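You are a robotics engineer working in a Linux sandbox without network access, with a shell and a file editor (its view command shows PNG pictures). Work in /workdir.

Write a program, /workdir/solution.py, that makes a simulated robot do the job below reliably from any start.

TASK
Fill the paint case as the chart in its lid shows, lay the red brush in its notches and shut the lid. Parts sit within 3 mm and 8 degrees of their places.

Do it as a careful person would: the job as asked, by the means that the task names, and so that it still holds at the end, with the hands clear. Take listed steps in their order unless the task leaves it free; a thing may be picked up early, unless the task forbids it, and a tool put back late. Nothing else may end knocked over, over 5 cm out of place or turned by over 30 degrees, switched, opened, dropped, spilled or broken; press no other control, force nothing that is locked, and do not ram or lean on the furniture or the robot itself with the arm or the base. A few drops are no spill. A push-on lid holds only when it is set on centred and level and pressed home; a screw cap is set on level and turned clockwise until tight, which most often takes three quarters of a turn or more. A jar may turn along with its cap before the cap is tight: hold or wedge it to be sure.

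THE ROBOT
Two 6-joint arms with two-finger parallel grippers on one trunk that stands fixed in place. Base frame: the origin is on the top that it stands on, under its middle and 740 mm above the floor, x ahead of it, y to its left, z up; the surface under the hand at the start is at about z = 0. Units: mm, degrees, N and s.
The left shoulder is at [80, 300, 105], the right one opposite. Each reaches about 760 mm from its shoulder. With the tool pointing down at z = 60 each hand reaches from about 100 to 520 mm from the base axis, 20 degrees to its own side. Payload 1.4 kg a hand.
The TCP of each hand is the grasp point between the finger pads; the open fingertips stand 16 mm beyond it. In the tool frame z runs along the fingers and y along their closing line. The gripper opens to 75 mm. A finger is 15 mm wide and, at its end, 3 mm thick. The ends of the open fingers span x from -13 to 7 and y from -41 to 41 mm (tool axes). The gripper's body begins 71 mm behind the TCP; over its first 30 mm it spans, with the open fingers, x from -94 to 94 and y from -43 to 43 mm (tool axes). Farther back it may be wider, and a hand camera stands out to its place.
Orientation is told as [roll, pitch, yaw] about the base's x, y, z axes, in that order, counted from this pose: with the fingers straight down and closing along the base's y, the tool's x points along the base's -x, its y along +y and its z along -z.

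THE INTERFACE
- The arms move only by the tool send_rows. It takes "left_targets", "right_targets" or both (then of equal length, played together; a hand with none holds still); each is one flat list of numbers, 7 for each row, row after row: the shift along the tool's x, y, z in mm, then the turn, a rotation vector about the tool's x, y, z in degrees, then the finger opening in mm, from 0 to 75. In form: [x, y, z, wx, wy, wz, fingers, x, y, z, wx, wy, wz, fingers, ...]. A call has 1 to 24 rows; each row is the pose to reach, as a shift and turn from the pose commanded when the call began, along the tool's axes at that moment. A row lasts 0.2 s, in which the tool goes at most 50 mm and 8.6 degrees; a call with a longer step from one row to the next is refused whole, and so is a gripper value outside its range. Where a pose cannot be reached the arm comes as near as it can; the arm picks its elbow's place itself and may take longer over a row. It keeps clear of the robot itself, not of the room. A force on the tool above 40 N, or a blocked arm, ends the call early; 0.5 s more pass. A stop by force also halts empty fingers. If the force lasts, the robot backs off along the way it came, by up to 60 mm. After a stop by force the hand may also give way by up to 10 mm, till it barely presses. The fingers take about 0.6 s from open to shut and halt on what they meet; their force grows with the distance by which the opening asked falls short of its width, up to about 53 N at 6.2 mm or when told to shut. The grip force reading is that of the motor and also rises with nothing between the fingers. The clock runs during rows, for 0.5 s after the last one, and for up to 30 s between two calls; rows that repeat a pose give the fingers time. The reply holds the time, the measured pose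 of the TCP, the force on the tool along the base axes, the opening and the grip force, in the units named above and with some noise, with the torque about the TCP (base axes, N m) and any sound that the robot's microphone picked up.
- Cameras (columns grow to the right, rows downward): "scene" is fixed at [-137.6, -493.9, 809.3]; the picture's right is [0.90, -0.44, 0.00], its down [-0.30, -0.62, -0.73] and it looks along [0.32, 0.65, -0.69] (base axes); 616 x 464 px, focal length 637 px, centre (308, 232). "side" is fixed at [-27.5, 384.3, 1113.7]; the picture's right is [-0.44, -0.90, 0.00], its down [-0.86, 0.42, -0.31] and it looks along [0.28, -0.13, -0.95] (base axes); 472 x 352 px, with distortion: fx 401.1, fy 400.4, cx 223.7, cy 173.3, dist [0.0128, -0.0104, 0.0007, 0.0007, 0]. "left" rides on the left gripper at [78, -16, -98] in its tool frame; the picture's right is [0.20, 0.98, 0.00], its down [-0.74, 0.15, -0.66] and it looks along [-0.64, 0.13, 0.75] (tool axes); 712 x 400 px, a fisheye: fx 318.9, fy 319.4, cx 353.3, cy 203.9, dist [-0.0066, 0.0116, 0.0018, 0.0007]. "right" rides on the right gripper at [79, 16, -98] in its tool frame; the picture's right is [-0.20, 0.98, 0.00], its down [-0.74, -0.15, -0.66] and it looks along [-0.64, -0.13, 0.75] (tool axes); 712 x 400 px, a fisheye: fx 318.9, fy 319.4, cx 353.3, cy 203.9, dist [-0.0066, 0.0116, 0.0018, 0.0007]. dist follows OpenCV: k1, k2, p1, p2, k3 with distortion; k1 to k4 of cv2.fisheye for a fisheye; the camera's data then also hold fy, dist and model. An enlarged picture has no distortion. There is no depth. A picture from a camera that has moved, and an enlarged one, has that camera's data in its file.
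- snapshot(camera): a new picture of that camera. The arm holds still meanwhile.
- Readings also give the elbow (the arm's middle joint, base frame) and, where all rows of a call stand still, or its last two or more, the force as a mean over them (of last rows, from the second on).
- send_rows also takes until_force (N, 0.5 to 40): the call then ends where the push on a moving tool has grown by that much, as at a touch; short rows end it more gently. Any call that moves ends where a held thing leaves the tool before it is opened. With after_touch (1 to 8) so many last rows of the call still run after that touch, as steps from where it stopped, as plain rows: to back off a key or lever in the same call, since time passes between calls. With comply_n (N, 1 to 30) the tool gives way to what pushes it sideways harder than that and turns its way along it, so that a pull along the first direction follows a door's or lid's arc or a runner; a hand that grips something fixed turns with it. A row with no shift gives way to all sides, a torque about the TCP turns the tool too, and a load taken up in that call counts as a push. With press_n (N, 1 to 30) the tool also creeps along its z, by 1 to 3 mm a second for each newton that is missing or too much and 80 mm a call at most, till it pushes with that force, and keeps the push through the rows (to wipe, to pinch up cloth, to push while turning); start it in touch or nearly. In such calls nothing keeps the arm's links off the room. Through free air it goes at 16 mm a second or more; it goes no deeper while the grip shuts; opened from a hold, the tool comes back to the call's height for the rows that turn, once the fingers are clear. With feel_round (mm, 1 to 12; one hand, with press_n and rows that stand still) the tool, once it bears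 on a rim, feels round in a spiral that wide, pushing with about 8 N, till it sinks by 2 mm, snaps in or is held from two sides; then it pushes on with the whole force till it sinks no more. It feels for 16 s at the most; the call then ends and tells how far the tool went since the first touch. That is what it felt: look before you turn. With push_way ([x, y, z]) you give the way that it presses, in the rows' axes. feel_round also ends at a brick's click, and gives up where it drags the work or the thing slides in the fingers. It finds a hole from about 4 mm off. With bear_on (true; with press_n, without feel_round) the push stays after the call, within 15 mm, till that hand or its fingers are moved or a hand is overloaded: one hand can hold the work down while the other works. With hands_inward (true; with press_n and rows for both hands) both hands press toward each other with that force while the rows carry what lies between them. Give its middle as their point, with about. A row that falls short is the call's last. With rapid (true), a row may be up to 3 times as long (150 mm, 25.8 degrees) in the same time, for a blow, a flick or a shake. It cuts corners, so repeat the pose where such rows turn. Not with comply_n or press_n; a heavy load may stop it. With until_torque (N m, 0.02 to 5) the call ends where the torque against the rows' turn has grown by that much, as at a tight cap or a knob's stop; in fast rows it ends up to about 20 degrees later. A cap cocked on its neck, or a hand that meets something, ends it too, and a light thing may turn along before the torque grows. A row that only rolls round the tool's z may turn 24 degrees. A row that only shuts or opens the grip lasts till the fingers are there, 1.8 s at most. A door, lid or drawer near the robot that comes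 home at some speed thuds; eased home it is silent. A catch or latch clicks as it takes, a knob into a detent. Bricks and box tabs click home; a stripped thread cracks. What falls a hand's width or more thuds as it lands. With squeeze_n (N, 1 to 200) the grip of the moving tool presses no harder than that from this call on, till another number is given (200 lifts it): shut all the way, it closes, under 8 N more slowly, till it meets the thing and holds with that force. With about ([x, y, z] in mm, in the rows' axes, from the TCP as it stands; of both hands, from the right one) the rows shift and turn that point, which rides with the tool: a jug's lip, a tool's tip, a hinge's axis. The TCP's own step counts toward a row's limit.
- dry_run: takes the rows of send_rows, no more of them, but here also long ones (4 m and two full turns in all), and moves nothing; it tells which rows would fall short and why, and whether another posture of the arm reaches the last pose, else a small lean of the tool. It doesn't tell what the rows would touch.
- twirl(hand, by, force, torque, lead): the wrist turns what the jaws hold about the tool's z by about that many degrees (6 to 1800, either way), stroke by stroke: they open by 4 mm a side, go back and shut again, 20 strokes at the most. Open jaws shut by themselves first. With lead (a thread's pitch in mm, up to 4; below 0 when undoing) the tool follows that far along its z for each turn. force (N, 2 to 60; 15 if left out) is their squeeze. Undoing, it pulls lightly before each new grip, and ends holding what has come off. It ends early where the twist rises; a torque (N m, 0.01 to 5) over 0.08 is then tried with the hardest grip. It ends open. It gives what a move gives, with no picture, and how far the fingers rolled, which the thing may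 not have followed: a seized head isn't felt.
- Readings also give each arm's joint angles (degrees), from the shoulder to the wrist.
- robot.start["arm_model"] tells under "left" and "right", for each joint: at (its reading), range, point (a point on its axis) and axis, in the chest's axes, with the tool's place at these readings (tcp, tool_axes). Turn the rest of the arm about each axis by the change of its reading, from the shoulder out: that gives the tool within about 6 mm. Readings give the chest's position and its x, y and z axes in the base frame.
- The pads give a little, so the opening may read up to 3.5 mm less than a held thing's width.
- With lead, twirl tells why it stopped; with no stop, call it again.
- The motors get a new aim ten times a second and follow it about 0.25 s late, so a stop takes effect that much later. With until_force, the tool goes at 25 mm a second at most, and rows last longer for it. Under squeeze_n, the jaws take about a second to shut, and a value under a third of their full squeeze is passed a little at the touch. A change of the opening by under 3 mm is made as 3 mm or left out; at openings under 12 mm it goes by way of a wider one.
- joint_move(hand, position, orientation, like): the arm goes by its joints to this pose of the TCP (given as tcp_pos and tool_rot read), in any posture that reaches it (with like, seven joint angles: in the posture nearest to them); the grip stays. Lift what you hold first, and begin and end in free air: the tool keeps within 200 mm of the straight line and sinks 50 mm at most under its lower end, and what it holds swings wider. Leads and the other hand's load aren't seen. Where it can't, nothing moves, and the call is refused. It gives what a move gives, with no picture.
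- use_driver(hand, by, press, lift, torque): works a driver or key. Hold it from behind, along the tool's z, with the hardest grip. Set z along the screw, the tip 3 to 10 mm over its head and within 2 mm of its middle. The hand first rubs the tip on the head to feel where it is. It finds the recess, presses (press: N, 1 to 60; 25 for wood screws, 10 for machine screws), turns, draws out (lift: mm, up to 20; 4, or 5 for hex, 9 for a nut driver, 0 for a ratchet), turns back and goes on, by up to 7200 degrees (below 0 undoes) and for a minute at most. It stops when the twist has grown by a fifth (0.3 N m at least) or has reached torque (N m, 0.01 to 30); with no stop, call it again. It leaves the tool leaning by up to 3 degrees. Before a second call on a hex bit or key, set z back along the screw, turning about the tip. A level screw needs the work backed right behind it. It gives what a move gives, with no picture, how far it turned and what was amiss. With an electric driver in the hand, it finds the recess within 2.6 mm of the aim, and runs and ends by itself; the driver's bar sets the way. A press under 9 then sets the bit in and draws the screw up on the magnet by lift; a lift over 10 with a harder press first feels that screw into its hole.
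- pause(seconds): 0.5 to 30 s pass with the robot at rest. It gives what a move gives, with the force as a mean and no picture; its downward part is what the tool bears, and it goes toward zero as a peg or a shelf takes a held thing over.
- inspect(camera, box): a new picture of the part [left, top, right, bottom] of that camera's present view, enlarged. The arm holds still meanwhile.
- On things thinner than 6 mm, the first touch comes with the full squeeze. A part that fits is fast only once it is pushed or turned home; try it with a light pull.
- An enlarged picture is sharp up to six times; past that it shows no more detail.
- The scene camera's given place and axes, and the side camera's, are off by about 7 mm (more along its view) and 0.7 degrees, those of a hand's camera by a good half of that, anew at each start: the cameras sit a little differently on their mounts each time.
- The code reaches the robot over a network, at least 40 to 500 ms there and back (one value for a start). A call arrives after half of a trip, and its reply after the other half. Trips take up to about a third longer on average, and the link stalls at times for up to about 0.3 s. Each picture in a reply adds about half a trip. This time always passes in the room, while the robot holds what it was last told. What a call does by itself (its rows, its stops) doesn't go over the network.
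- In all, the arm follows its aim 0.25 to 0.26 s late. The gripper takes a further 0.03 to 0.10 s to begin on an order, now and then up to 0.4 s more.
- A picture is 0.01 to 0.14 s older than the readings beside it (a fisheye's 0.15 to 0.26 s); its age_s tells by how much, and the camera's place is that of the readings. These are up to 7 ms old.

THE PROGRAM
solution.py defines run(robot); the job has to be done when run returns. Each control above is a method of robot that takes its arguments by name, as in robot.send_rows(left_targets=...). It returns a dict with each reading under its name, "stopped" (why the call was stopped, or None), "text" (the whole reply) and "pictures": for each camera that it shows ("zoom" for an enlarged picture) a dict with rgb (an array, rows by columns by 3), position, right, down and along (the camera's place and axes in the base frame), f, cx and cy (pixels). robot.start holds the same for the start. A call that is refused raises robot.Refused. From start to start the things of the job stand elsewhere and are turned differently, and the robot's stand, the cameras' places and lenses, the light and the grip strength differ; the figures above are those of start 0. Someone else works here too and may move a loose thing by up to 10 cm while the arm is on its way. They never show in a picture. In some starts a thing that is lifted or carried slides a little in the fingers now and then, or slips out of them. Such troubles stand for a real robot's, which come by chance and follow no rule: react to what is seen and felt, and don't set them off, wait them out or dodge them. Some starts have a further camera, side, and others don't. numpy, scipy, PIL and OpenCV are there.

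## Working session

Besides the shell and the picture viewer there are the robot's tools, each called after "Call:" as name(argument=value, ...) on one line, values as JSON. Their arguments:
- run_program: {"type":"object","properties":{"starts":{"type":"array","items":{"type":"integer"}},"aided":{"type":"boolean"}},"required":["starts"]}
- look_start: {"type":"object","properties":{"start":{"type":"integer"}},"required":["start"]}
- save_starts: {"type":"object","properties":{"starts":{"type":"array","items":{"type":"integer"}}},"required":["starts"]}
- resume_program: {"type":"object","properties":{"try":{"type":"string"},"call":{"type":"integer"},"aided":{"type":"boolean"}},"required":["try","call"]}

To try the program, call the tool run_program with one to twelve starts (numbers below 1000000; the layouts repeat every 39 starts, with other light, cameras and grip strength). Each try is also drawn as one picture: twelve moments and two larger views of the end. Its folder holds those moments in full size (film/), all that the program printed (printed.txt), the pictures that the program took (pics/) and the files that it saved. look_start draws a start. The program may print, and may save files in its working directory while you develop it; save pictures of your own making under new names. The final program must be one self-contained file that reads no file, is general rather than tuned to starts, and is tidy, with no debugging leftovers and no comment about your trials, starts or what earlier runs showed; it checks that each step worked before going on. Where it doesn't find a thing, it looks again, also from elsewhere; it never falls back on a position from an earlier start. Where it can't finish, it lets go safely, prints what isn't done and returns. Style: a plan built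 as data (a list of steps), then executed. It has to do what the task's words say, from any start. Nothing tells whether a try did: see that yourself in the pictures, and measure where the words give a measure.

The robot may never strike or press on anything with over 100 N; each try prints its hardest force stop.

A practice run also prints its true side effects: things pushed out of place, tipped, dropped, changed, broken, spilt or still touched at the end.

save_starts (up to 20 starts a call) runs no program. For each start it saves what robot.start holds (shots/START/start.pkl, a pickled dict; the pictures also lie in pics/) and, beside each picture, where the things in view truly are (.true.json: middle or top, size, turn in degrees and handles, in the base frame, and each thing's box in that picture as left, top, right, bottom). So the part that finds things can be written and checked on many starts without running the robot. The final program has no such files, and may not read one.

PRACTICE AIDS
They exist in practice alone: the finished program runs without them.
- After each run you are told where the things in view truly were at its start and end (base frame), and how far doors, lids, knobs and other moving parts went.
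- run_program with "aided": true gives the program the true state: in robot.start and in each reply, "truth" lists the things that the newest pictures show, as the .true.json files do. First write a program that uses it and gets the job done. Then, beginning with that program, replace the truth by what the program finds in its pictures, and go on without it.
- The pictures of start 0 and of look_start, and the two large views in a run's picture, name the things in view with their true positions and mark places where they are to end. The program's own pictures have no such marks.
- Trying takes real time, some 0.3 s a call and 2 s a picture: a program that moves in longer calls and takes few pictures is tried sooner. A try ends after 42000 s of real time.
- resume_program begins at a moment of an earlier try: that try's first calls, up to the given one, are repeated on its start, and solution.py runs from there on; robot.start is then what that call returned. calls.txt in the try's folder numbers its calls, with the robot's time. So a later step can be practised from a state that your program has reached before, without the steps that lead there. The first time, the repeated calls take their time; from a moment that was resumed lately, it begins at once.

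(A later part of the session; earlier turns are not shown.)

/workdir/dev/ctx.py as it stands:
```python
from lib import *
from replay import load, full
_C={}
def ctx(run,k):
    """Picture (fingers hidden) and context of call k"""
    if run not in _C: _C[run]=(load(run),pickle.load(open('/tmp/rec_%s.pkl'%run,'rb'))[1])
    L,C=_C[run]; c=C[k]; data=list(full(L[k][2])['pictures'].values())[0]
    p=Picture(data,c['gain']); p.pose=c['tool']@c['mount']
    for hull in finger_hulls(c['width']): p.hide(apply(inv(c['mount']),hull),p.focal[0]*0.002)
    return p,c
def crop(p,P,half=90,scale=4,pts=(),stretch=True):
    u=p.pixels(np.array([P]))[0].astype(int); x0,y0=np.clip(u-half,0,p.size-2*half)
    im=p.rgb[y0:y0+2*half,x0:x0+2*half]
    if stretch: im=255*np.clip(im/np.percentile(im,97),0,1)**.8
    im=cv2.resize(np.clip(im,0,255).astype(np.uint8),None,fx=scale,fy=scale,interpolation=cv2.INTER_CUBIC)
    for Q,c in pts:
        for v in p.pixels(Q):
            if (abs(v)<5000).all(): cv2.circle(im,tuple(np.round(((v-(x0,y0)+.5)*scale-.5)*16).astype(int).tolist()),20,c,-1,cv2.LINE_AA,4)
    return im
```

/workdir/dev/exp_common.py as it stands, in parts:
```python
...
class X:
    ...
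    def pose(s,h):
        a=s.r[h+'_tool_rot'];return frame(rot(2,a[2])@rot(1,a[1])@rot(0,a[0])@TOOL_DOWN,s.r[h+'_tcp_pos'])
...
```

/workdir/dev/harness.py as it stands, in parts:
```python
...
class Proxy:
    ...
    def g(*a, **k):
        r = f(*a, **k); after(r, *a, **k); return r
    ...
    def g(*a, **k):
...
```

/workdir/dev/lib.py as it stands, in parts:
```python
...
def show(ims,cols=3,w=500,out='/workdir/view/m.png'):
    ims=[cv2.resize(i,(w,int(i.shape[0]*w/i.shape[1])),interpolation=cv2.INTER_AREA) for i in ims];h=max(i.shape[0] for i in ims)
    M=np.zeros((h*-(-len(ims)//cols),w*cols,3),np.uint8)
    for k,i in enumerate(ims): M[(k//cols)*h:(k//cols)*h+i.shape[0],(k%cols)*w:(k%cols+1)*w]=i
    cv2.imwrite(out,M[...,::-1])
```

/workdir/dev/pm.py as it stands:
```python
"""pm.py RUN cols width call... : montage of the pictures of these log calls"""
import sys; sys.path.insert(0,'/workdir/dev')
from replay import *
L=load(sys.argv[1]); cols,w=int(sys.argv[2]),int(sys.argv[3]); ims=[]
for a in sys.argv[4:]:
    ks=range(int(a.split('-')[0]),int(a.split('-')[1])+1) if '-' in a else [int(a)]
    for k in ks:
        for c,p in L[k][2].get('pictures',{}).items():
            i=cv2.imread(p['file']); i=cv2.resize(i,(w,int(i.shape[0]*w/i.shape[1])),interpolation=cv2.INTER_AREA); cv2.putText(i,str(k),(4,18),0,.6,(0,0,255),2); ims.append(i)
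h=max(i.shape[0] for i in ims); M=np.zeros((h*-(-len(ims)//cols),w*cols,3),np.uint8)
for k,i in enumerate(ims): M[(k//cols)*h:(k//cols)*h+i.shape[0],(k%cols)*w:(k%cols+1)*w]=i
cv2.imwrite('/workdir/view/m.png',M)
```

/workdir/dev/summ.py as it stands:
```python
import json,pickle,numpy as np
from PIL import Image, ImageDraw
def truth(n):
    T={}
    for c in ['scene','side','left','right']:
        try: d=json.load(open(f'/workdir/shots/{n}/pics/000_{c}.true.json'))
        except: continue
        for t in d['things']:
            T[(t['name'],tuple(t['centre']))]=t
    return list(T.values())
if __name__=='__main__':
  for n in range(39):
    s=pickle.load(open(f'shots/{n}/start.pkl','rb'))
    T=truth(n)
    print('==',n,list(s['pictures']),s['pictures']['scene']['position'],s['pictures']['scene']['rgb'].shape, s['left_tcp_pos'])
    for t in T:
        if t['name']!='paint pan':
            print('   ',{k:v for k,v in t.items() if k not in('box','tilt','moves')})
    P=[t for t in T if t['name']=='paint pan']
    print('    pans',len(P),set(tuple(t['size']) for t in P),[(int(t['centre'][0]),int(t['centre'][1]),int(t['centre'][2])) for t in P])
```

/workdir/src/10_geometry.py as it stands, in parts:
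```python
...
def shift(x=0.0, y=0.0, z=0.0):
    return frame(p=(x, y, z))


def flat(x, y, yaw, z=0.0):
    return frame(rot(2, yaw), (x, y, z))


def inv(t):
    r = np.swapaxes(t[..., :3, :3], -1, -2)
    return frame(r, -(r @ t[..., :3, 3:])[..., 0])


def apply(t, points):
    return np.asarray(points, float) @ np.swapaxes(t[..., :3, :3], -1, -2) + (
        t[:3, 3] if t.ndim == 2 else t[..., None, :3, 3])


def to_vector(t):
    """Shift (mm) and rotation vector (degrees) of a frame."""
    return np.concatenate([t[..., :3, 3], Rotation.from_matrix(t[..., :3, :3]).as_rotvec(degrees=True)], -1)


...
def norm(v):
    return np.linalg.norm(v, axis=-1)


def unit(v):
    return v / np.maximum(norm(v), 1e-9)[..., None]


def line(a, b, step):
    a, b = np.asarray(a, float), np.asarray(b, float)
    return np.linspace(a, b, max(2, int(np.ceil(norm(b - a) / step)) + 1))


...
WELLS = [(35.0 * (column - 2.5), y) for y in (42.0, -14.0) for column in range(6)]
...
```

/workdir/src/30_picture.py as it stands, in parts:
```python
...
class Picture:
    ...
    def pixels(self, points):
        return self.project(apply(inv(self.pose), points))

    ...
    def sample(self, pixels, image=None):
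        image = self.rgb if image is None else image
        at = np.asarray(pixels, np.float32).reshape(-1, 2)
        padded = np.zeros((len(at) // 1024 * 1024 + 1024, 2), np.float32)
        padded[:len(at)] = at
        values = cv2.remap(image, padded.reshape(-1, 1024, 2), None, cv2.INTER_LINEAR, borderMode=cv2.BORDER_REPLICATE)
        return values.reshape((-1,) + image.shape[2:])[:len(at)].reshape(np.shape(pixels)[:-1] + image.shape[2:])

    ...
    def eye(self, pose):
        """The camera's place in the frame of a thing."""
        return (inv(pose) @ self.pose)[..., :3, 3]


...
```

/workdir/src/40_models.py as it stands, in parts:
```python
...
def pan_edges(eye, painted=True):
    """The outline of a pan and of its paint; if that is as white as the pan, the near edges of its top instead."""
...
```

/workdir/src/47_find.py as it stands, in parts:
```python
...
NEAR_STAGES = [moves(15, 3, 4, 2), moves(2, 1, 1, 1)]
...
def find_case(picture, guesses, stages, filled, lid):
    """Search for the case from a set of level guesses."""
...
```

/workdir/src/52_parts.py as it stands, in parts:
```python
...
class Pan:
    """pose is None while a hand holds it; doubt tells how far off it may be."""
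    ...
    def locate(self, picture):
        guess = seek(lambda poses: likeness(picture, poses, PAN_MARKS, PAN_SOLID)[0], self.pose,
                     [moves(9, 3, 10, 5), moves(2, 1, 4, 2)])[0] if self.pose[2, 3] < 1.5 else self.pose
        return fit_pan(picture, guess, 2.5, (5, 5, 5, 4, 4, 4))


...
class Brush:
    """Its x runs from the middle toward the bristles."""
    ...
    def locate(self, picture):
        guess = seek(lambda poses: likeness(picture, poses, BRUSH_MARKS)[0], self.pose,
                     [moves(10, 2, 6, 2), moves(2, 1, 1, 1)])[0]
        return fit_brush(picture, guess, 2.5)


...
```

View /workdir/view/m.png

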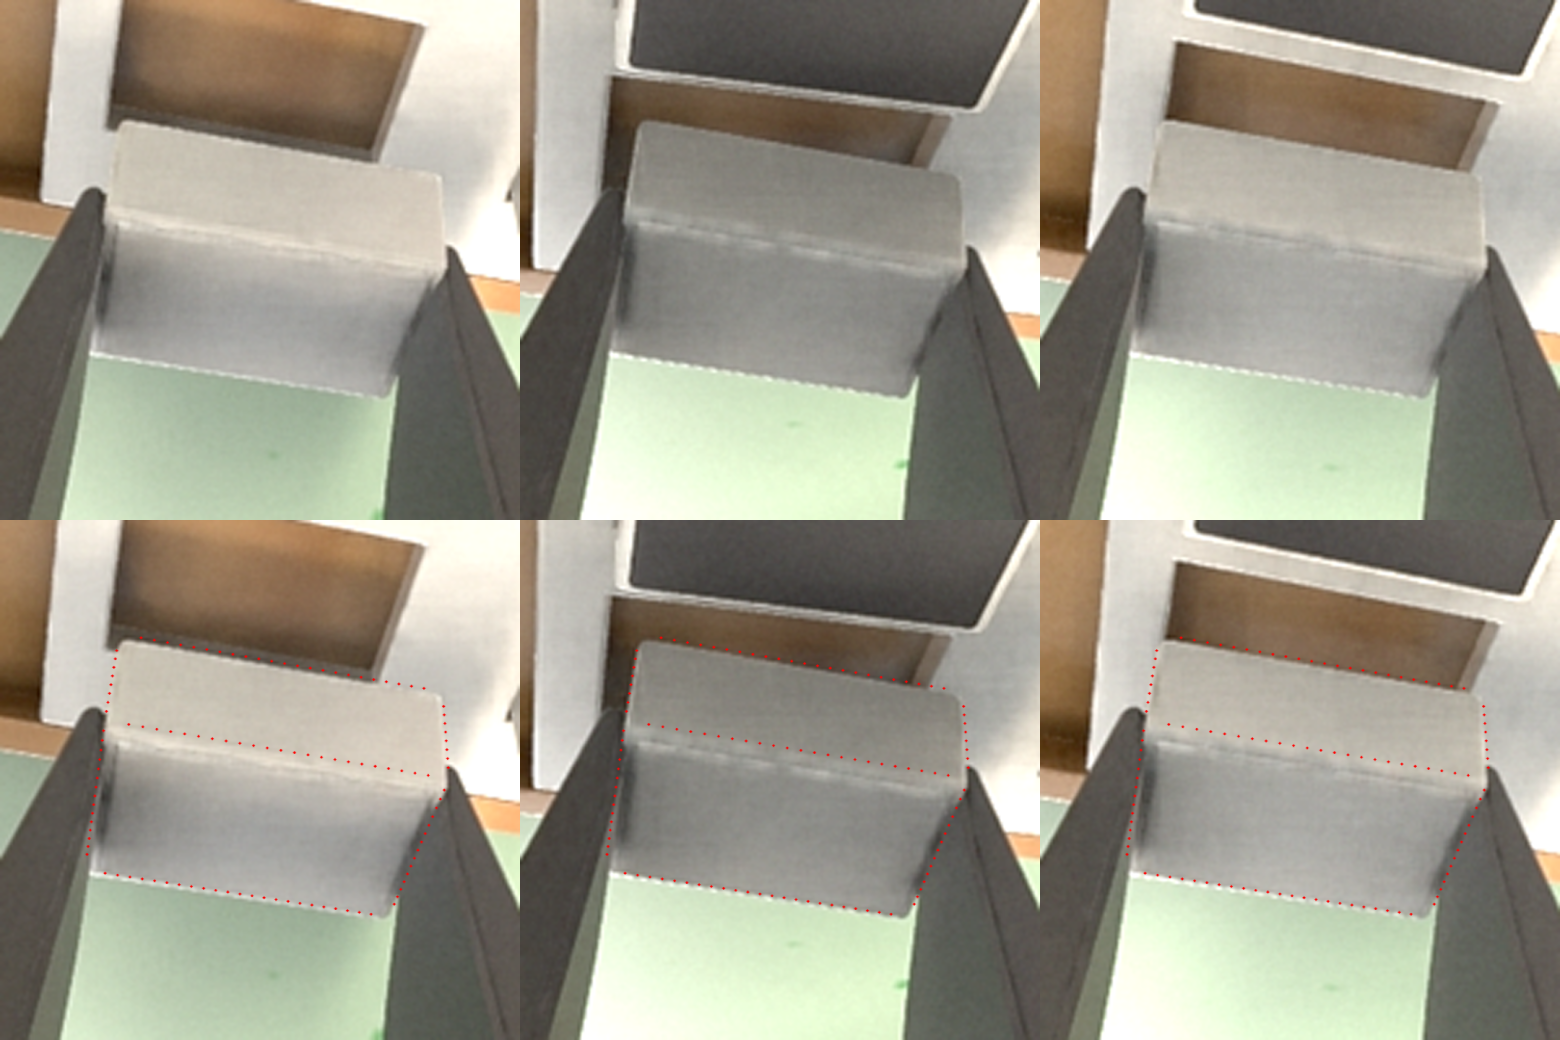

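```bash
cd /workdir; awk -F'[][ ]' '{k=$2+0} (k>=538&&k<=566)' runs/020_start6/dbg.txt | grep -v -E 'steady|= True$|load fits' | cut -c1-150;  awk -F'[][ ]' '{k=$2+0} (k>=386&&k<=505)' runs/020_start9/dbg.txt | grep -v -E 'steady|= True$| pic |load fits' | cut -c1-130; python dev/pm.py 20_6 3 520 353 546 554 556 558 562
```

```text
[538 p221 t909]    lodged [ 1.5 -0.1  1.5  1.2  1.  -0.1]
[538 p221 t909] attempt lay the brush in its notches
[538 p221 t909]  way_by_table brush(394 -276 4 y-125 t0) 
[538 p221 t909]  view
[540 p222 t912]   pic right case None pans 1 as 0 chart 12 brush (11, 0) [ 0.   0.3 -0.  -0.6 -1.6  1.2]
[540 p222 t912]  way_by_table brush(385 -273 4 y-125 t0) 
[540 p222 t912]  view
[542 p223 t916]   pic right case None pans 1 as 0 chart 12 brush (7, 0) [ 0.   0.3 -0.  -0.6 -1.6  1.2]
[542 p223 t916]  pick brush(381 -278 18 y-125 t0) Move(21.4 right w9 (1 -0 10 y-0 t0) ->(285 17 15 y-93 t0))
[542 p223 t916]   travel right (381 -279 88 y-125 t0) 25.0 
[544 p224 t921]   pic right case ('0.86', (5, 0)) pans 1 as 0 chart 12 brush (16, 0) [ 0.   0.3 -0.1 -0.6 -1.5  1.2]
[546 p225 t924]   close [ 6.   1.8 -2.7  0.  -0.5 -0.5] [ 0.   0.3 -0.1 -0.6 -1.5  1.2]
[549 p225 t930]  lay_in_notches right
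[549 p225 t930]   travel right (284 16 60 y-93 t0) True
[551 p226 t934]    pic right case ('0.90', (3, 0)) pans 1 as 0 chart 12 brush None [ 0.   0.3 -0.1 -0.6 -1.6  1.2]
[553 p227 t937]   pic right case ('0.93', (2, 0)) pans 1 as 0 chart 12 brush None [ 0.   0.3 -0.1 -0.6 -1.6  1.2]
[554 p228 t937]   brush off [ 8.   0.4 37.9  0.4 -1.2  0.3] held [ 7.7 -1.9  8.2]
[556 p229 t941]   brush off [-2.2 -3.5 12.2 -0.2  2.5 -0.4] held [ 6.  -2.2 10.2]
[558 p230 t943]   brush off [-0.8  1.3  5.9 -0.4  0.4  0. ] held [ 5.3 -2.6 12.9]
[559 p230 t945]   let_go right 21.0 
[562 p231 t948]   !! Setback the brush is not seen in its notches
[564 p232 t950]   pic right case ('0.87', (3, 0)) pans 1 as 0 chart 12 brush (8, 0) [ 0.   0.3 -0.1 -0.5 -1.6  1.2]
[564 p232 t950]  way_by_table brush(289 15 4 y-94 t0) 
[564 p232 t950]  view
[566 p233 t956]   pic right case ('0.80', (2, 0)) pans 1 as 0 chart 12 brush (53, -179) [ 0.   0.4 -0.  -0.5 -1.7  1.3]
[566 p233 t956]  way_by_table brush(299 62 4 y87 t0) 
[566 p233 t956]  view
[386 p162 t693]    lodged [-0.4 -0.2 -0.1 -0.2  1.2  0.2]
[386 p162 t693] attempt fill well 5 of the front row
[386 p162 t693]  pick pan(279 86 0 y36 t0) Move(21.1 right w36 (-7 -0 24 y180 t30) ->(357 -158 6 y89 t0))
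[386 p162 t693]   travel right (273 82 84 y-144 t30) 52.0 
[390 p164 t701]   colour [0.09 0.08 0.08] [0.15 0.14 0.13] 4.101488397347303
[390 p164 t701]   close [-1.8 -1.1  1.   0.3  0.  -0.9] [ 0.   0.4 -0.2 -2.  -0.3  1.1]
[393 p164 t706]  seat_pan right 10
[393 p164 t706]   travel right (357 -164 59 y-91 t30) True
[398 p167 t713]   gaps [-1.7  1.3] h 26.4 pan [ 2.3  0.9 26.6  0.7 -0.1 -0.4] held [ 8.   0.  21.8] 
[400 p168 t717]   gaps [3.2 0.1] h 5.2 pan [-2.6 -0.4  7.6  4.   5.5  0.1] held [ 8.  -0.  21.8] 
[402 p169 t720]   gaps [3.5 3.5] h 4.3 pan [-2.8  3.   7.   4.6  6.  -0.1] held [ 8.2 -0.  21.6] 
[405 p170 t723]   gaps [-1.7  0.3] h -0.8 pan [ 2.3 -0.3  2.1  5.1  6.4  0.2] held [ 8.2 -0.  21.6] sunk
[407 p171 t725]   gaps [ 0.3 -0. ] h 10.6 pan [ 0.2 -0.8 13.6  4.9  6.9  0.7] held [ 6.7  0.  23.5] 
[409 p172 t728]   gaps [-0.3  0.7] h 5.8 pan [ 1.2  0.3  8.2  4.3  5.  -0.8] held [ 8.4 -0.  21.4] 
[411 p173 t730]   gaps [2.6 3.4] h 3.8 pan [-1.8  2.9  6.4  4.4  5.6 -0.6] held [ 8.5 -0.  21.2] 
[415 p174 t735]   gaps [-1.4  0.3] h -1.3 pan [ 2.1 -0.2  1.6  5.1  6.  -0.4] held [ 8.5 -0.  21.2] sunk
[417 p175 t740]   gaps [-1.6  0.6] h -4.1 pan [ 2.3  0.1 -3.7  0.6  1.  -0.4] held [ 8.5 -0.  21.2] sunk
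[419 p176 t742]   gaps [-1.6 -0.6] h 7.2 pan [ 2.1 -1.   7.5  0.3  0.8 -0.1] held [ 8.6 -0.  21. ] 
[421 p177 t745]   gaps [3.2 1.3] h 4.4 pan [-2.5  0.8  7.   4.2  5.9 -0.2] held [ 8.2 -0.  21.5] 
[425 p178 t749]   gaps [0.9 0.7] h -1.3 pan [-0.3  0.1  1.6  4.7  6.8  0. ] held [ 8.2 -0.  21.5] sunk
[427 p179 t751]   gaps [-0.7  0.4] h -1.5 pan [ 1.3 -0.3  1.5  5.1  6.9  0.2] held [ 8.2 -0.  21.5] sunk
[429 p180 t756]   gaps [-1.3  0.5] h -4.2 pan [ 2.   0.1 -3.9  0.6  0.9 -0.5] held [ 8.2 -0.  21.5] sunk
[431 p181 t758]   gaps [-2.5 -1. ] h 7.4 pan [ 3.1 -1.4  7.6  0.3  0.4 -0.3] held [ 8.7 -0.  20.9] 
[433 p182 t761]   gaps [4.6 1.4] h 4.5 pan [-3.9  0.9  7.   4.   5.9 -0.4] held [ 8.1 -0.  21.6] 
[438 p183 t767]   gaps [1.2 0.4] h -1.3 pan [-0.5 -0.2  1.5  4.5  6.9 -0.2] held [ 8.1 -0.  21.6] sunk
[440 p184 t768]   gaps [-1.4  0.4] h -1.7 pan [ 2.2 -0.2  1.2  4.7  6.8 -0.1] held [ 8.1 -0.  21.6] sunk
[442 p185 t773]   gaps [-1.2  0.6] h -4.3 pan [ 1.8  0.1 -3.8  0.8  1.5 -0.3] held [ 8.1 -0.  21.6] sunk
[442 p185 t773]   let_go right 48.0 
[444 p185 t777]   confirm_seat right pan(357 -159 7 y-91 t2) 10
[445 p186 t777]    lodged [-0.7  0.  -0.5  0.  -0.2 -0.1]
[445 p186 t777] attempt fill well 6 of the front row
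[445 p186 t777]  pick pan(425 72 0 y11 t0) Move(21.7 right w36 (-5 -0 24 y180 t20) ->(356 -193 6 y89 t0))
[445 p186 t777]   travel right (420 71 84 y-169 t20) 52.0
[451 p189 t790]   colour [0.78 0.75 0.71] [1.03 0.97 0.92] 3.9094145531539173
[451 p189 t790]   close [ 5.3  2.5  1.2 -0.1 -1.4  0.8] [ 0.   0.2 -0.3 -1.5  0.1  0.5]
[454 p189 t795]  seat_pan right 11
[454 p189 t795]   travel right (352 -205 57 y-91 t20) True
[459 p192 t802]   gaps [-9.8 -1.9] h 28.2 pan [10.8 -2.1 27.3  0.9 -5.7 -1.4] held [ 5.   1.8 17.3] 
[461 p193 t806]   gaps [ 2.4 -0.7] h 6.1 pan [-1.7 -1.3  8.6  4.   5.8 -0. ] held [ 5.1  1.8 17. ] 
[463 p194 t809]   gaps [3.  2.5] h 4.5 pan [-2.2  2.   7.3  4.5  6.4 -0.5] held [ 5.3  2.  16.7] 
[468 p195 t815]   gaps [2.9 3.4] h 0.0 pan [-2.1  2.7  3.6  6.1  8.1 -0.2] held [ 5.3  2.  16.7] sunk
[470 p196 t817]   gaps [2.9 3.3] h -0.4 pan [-1.9  2.6  3.6  6.8  9.1 -0.3] held [ 5.3  2.  16.7] sunk
[472 p197 t820]   gaps [2.3 3.2] h -1.0 pan [-1.4  2.3  3.5  7.7 10.1  0. ] held [ 5.3  2.  16.7] sunk
[474 p198 t822]   gaps [-0.8  1.3] h -1.7 pan [ 1.7  0.4  2.9  8.1 10.   0.2] held [ 5.3  2.  16.7] sunk
[476 p199 t824]   gaps [-1.1  1. ] h -1.8 pan [ 1.9  0.1  2.9  8.5 10.   0.2] held [ 5.3  2.  16.7] sunk
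[478 p200 t826]   gaps [-3.9 -1.3] h 10.4 pan [ 4.8 -2.1 15.   8.1  9.7 -0.1] held [ 5.4  1.8 16.4] 
[480 p201 t830]   gaps [2.8 1.5] h 4.1 pan [-2.1  1.   6.5  3.9  5.6 -0.1] held [ 5.3  1.9 16.6] 
[485 p202 t836]   gaps [3.5 2. ] h 0.4 pan [-2.7  1.4  3.6  4.9  8.1 -0.2] held [ 5.3  1.9 16.6] sunk
[487 p203 t838]   gaps [3.5 2. ] h 0.0 pan [-2.7  1.4  3.5  5.3  8.9 -0.1] held [ 5.3  1.9 16.6] sunk
[489 p204 t840]   gaps [3.3 2.1] h -0.5 pan [-2.5  1.4  3.5  6.  10.1  0.3] held [ 5.3  1.9 16.6] sunk
[491 p205 t842]   gaps [3.  2.2] h -0.9 pan [-2.3  1.3  3.4  6.7 10.9  0.6] held [ 5.3  1.9 16.6] sunk
[493 p206 t844]   gaps [1.6 2. ] h -1.6 pan [-0.9  1.1  3.1  7.4 11.6  0.9] held [ 5.3  1.9 16.6] sunk
[495 p207 t847]   !! Moved the case was not where it had been
[497 p208 t850]  seat_pan right 11
[497 p208 t850]   !! Awkward the pan cannot be put in as it is held
[497 p208 t850]  put_aside right
[497 p208 t850]   set_down right (184 -224 0 y-81 t0)
[497 p208 t850]    travel right (186 -227 50 y-80 t25) 
[503 p209 t861]    STOP send_rows stopped in row 2 (right hand): the force on the tool passed its limit at 42 N (the readings are 
[503 p209 t861]    !! Setback stopped in row 2 (right hand): the force on the tool passed its limit at 42 N (the readings are from
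[505 p210 t863]  seat_pan right 11
[505 p210 t863]   !! Awkward the pan cannot be put in as it is held
[505 p210 t863]  put_aside right
[505 p210 t863]   set_down right (166 -154 0 y-171 t0)
[505 p210 t863]    travel right (164 -156 50 y-170 t26) 
```

View /workdir/view/m.png

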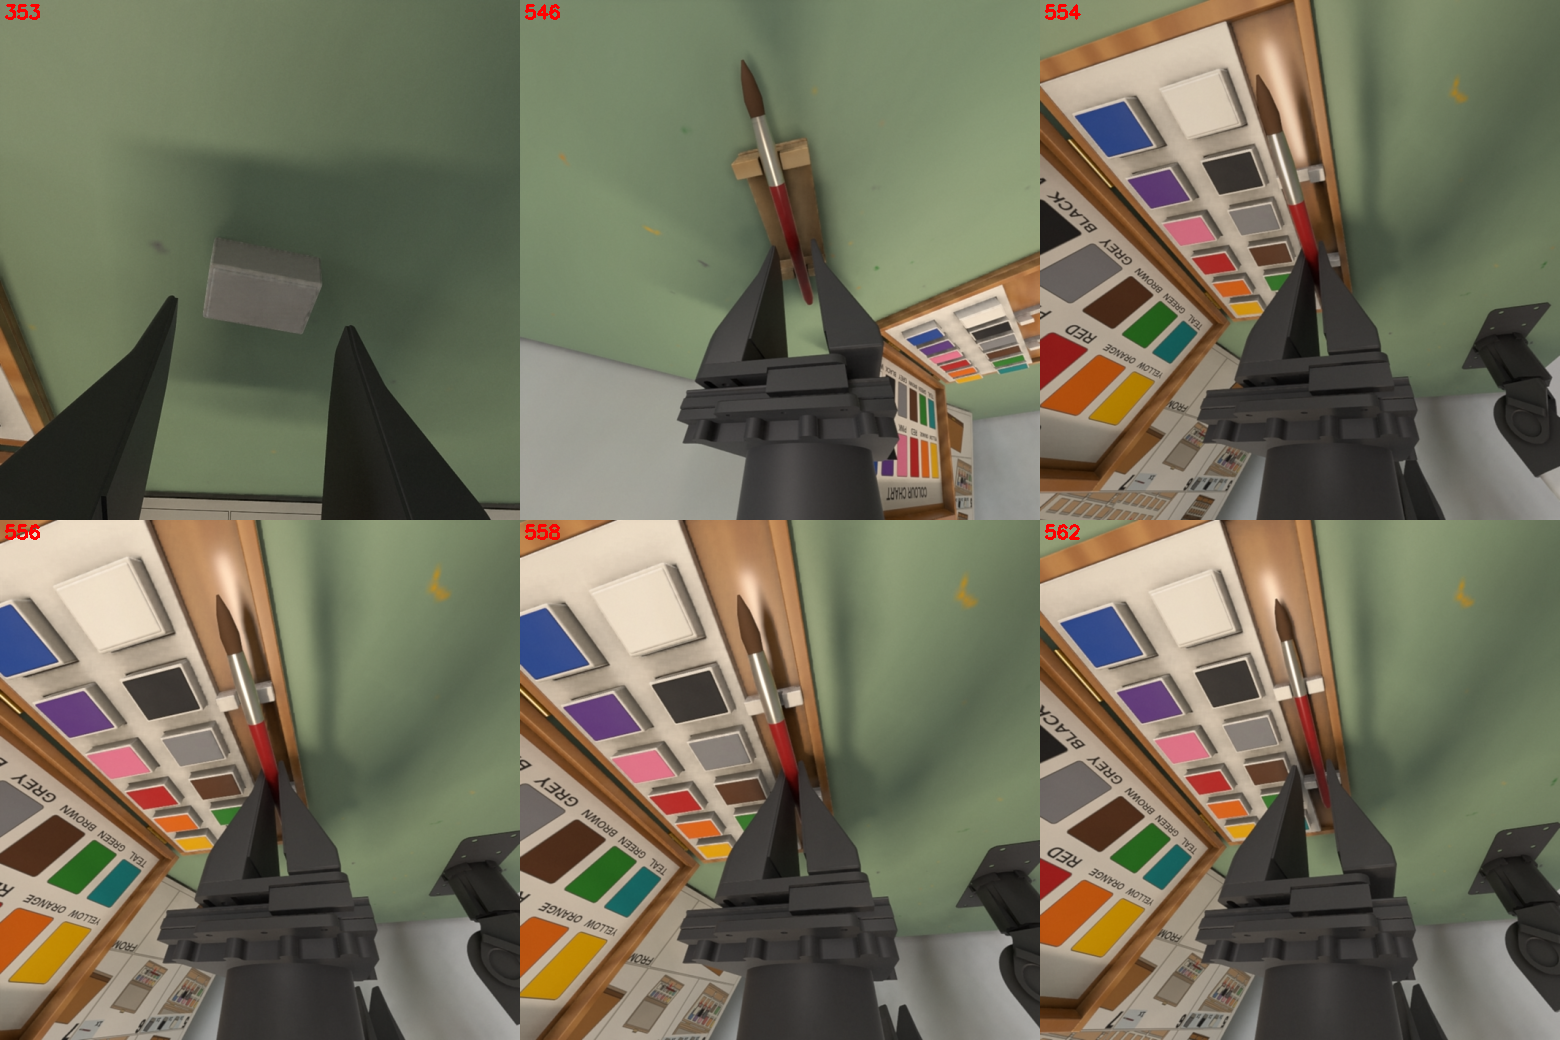

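```bash
cd /workdir/dev; python - <<'EOF'
from summ import truth
for t in truth(6):
    if t['name'] in('paint pan','watercolour brush','brush rest','paint case'): print(t); 
EOF
cat > t7.py <<'EOF'
from ctx import *
ims=[]
p,c=ctx('20_9',451); P=[q for q in c['pans'] if q is not None][-1]
print([np.round(to_vector(q)) for q in c['pans'] if q is not None])
P=min([q for q in c['pans'] if q is not None],key=lambda q:norm(q[:2,3]-(425,72)))
f=Pan(P,3).locate(p); print(f.share,f.shown,to_vector(inv(P)@f.pose))
ims.append(crop(p,apply(P,(0,0,7)),120,pts=[(apply(f.pose,pan_edges(p.eye(f.pose),False)[:,:3]),(255,0,0))]))
p,c=ctx('20_9',459); print(to_vector(c['held'])); P=c['tool']@c['held']
ims.append(crop(p,apply(P,(0,0,7)),120,pts=[(apply(P,pan_edges(p.eye(P),False)[:,:3]),(255,0,0))]))
for k in (468,493):
    p,c=ctx('20_9',k); P=c['tool']@c['held']
    ims.append(crop(p,apply(P,(0,0,7)),160,3,pts=[(apply(P,pan_edges(p.eye(P),False)[:,:3]),(255,0,0))]))
p,c=ctx('20_6',353); P=min([q for q in c['pans'] if q is not None],key=lambda q:norm(q[:2,3]-(287,221)))
f=Pan(P,3).locate(p); print(f.share,f.shown,to_vector(inv(P)@f.pose))
ims.append(crop(p,apply(P,(0,0,7)),120,pts=[(apply(f.pose,pan_edges(p.eye(f.pose),False)[:,:3]),(255,0,0))]))
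p,c=ctx('20_6',538); P=c['case']@shift(*WELLS[11],6); ims.append(crop(p,apply(P,(0,0,7)),120))
show(ims,3,520)
EOF
python t7.py
```

```text
{'name': 'paint case', 'centre': [340.0, 14.0, 9.0], 'size': [244.0, 164.0, 18.0], 'yaw': -93.0, 'tilt': 0, 'foot_top_z': [0.0, 18.0], 'box': [498, -146, 714, 115]}
{'name': 'paint pan', 'centre': [188.0, -160.0, 8.0], 'size': [24.0, 36.0, 15.0], 'yaw': 174.0, 'tilt': 0, 'foot_top_z': [0.0, 15.0]}
{'name': 'paint pan', 'centre': [180.0, -280.0, 8.0], 'size': [24.0, 36.0, 15.0], 'yaw': 32.0, 'tilt': 0, 'foot_top_z': [0.0, 15.0]}
{'name': 'paint pan', 'centre': [316.0, 381.0, 8.0], 'size': [24.0, 36.0, 15.0], 'yaw': -136.0, 'tilt': 0, 'foot_top_z': [0.0, 15.0]}
{'name': 'paint pan', 'centre': [478.0, -220.0, 8.0], 'size': [24.0, 36.0, 15.0], 'yaw': -1.0, 'tilt': 0, 'foot_top_z': [0.0, 15.0], 'box': [437, 137, 482, 176]}
{'name': 'paint pan', 'centre': [246.0, 270.0, 8.0], 'size': [24.0, 36.0, 15.0], 'yaw': 34.0, 'tilt': 0, 'foot_top_z': [0.0, 15.0]}
{'name': 'paint pan', 'centre': [164.0, 49.0, 8.0], 'size': [24.0, 36.0, 15.0], 'yaw': -73.0, 'tilt': 0, 'foot_top_z': [0.0, 15.0]}
{'name': 'paint pan', 'centre': [385.0, 355.0, 8.0], 'size': [24.0, 36.0, 15.0], 'yaw': 11.0, 'tilt': 0, 'foot_top_z': [0.0, 15.0]}
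{'name': 'paint pan', 'centre': [255.0, -441.0, 8.0], 'size': [24.0, 36.0, 15.0], 'yaw': 90.0, 'tilt': 0, 'foot_top_z': [0.0, 15.0], 'box': [75, -61, 158, 23]}
{'name': 'paint pan', 'centre': [480.0, -379.0, 8.0], 'size': [24.0, 36.0, 15.0], 'yaw': -138.0, 'tilt': 0, 'foot_top_z': [0.0, 15.0], 'box': [266, 167, 305, 212]}
{'name': 'paint pan', 'centre': [278.0, -235.0, 8.0], 'size': [24.0, 36.0, 15.0], 'yaw': 24.0, 'tilt': 0, 'foot_top_z': [0.0, 15.0], 'box': [366, -129, 446, -61]}
{'name': 'paint pan', 'centre': [421.0, 206.0, 8.0], 'size': [24.0, 36.0, 15.0], 'yaw': 77.0, 'tilt': 0, 'foot_top_z': [0.0, 15.0]}
{'name': 'paint pan', 'centre': [303.0, 231.0, 8.0], 'size': [24.0, 36.0, 15.0], 'yaw': -7.0, 'tilt': 0, 'foot_top_z': [0.0, 15.0]}
{'name': 'watercolour brush', 'centre': [374.0, -275.0, 18.0], 'size': [156.0, 9.0, 9.0], 'yaw': -125.0, 'tilt': 0, 'foot_top_z': [14.0, 23.0], 'box': [251, 15, 473, 102]}
{'name': 'brush rest', 'centre': [374.0, -275.0, 10.0], 'size': [90.0, 40.0, 20.0], 'yaw': -125.0, 'tilt': 0, 'foot_top_z': [0.0, 20.0], 'box': [298, 1, 448, 104]}
[array([424.,  67.,   0.,   0.,   0.,  12.]), array([ -70., -198.,    0.,    0.,    0.,    5.])]
0.785056 115 [ 7.04  3.11  3.36  0.1  -1.94  0.39]
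[  1.68   2.18  22.09 176.91   0.35 -31.06]
0.8291838 115 [ 0.61  0.12  0.13 -0.56  0.56 -0.32]
```

View /workdir/view/m.png

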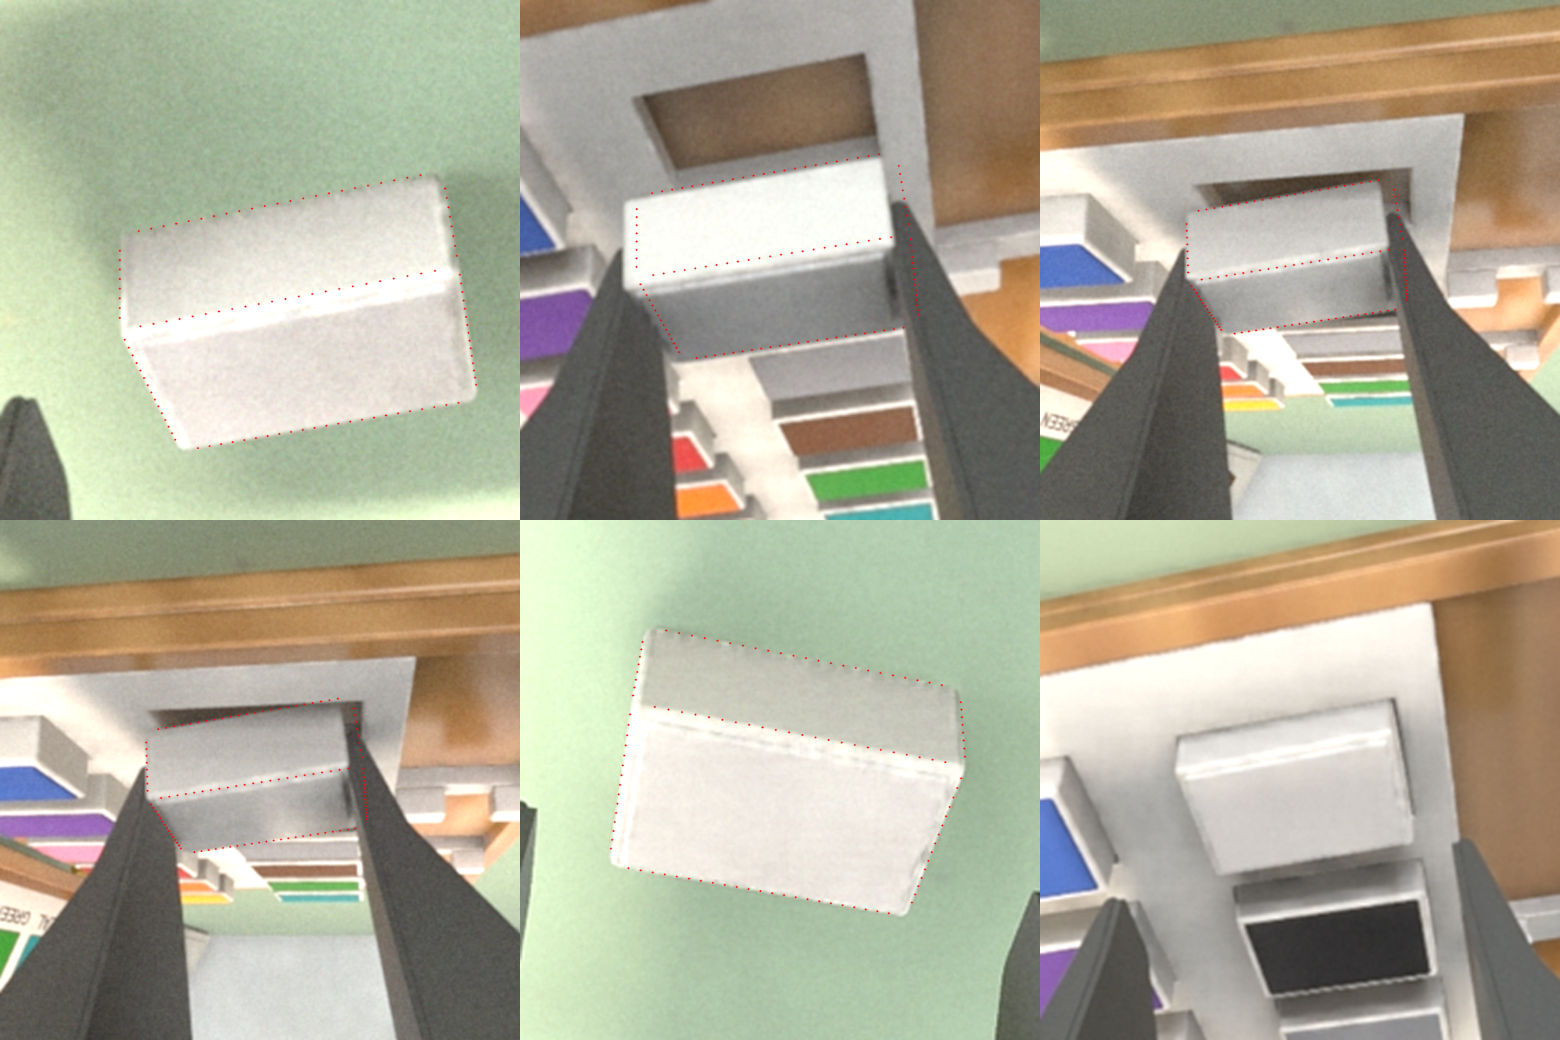

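```bash
cd /workdir/dev; cat > t8.py <<'EOF'
from ctx import *
# brush seen with the case in view (562) : rectify on the plane through its axis
def rect(p,B,sc=9):
    eye=p.eye(B); toward=unit(eye*(0,1,1)); across=np.cross((1,0,0),toward)
    xs=np.arange(-88,88,1/sc); ys=np.arange(-11,11,1/sc)
    P=xs[None,:,None]*np.array([1.,0,0])+ys[:,None,None]*across
    im=p.sample(p.pixels(apply(B,P.reshape(-1,3))).reshape(len(ys),len(xs),2))
    im=np.clip(im*1.5,0,255).astype(np.uint8).copy()
    for x in range(-80,81,10):
        u=int((x+88)*sc); cv2.line(im,(u,0),(u,12),(255,255,0),1); cv2.putText(im,str(x),(u+2,24),0,.45,(255,255,0),1)
    for y in(-4.5,0,4.5): 
        v=int((y+11)*sc); im[v,::6]=(0,255,255)
    return im
ims=[]
p,c=ctx('20_6',546); f=Brush(c['brush'],3).locate(p); print(to_vector(f.pose),f.share); ims.append(rect(p,f.pose))
for k in (562,):
    p,c=ctx('20_6',k); g=find_case(p,c['case'][None],NEAR_STAGES,c['filled'],112); print(g.share)
    T=flat(340,14,-93)@shift(0,2); B=g.pose@inv(T)@flat(281,11,-94,15); ims.append(rect(p,B)); print(to_vector(inv(g.pose)@B))
    ims.append(rect(p,g.pose@shift(6,-58,15)))
    ims.append(rect(p,g.pose@shift(6,-60,15)))
cv2.imwrite('/workdir/view/m.png',np.vstack(ims)[...,::-1])
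EOF
python t8.py
```

```text
[ 385.97 -271.67    1.78   -0.55   -0.29 -125.1 ] 0.7894737
0.74969137
[  6.08 -60.76  15.    -0.     0.    -1.  ]
```

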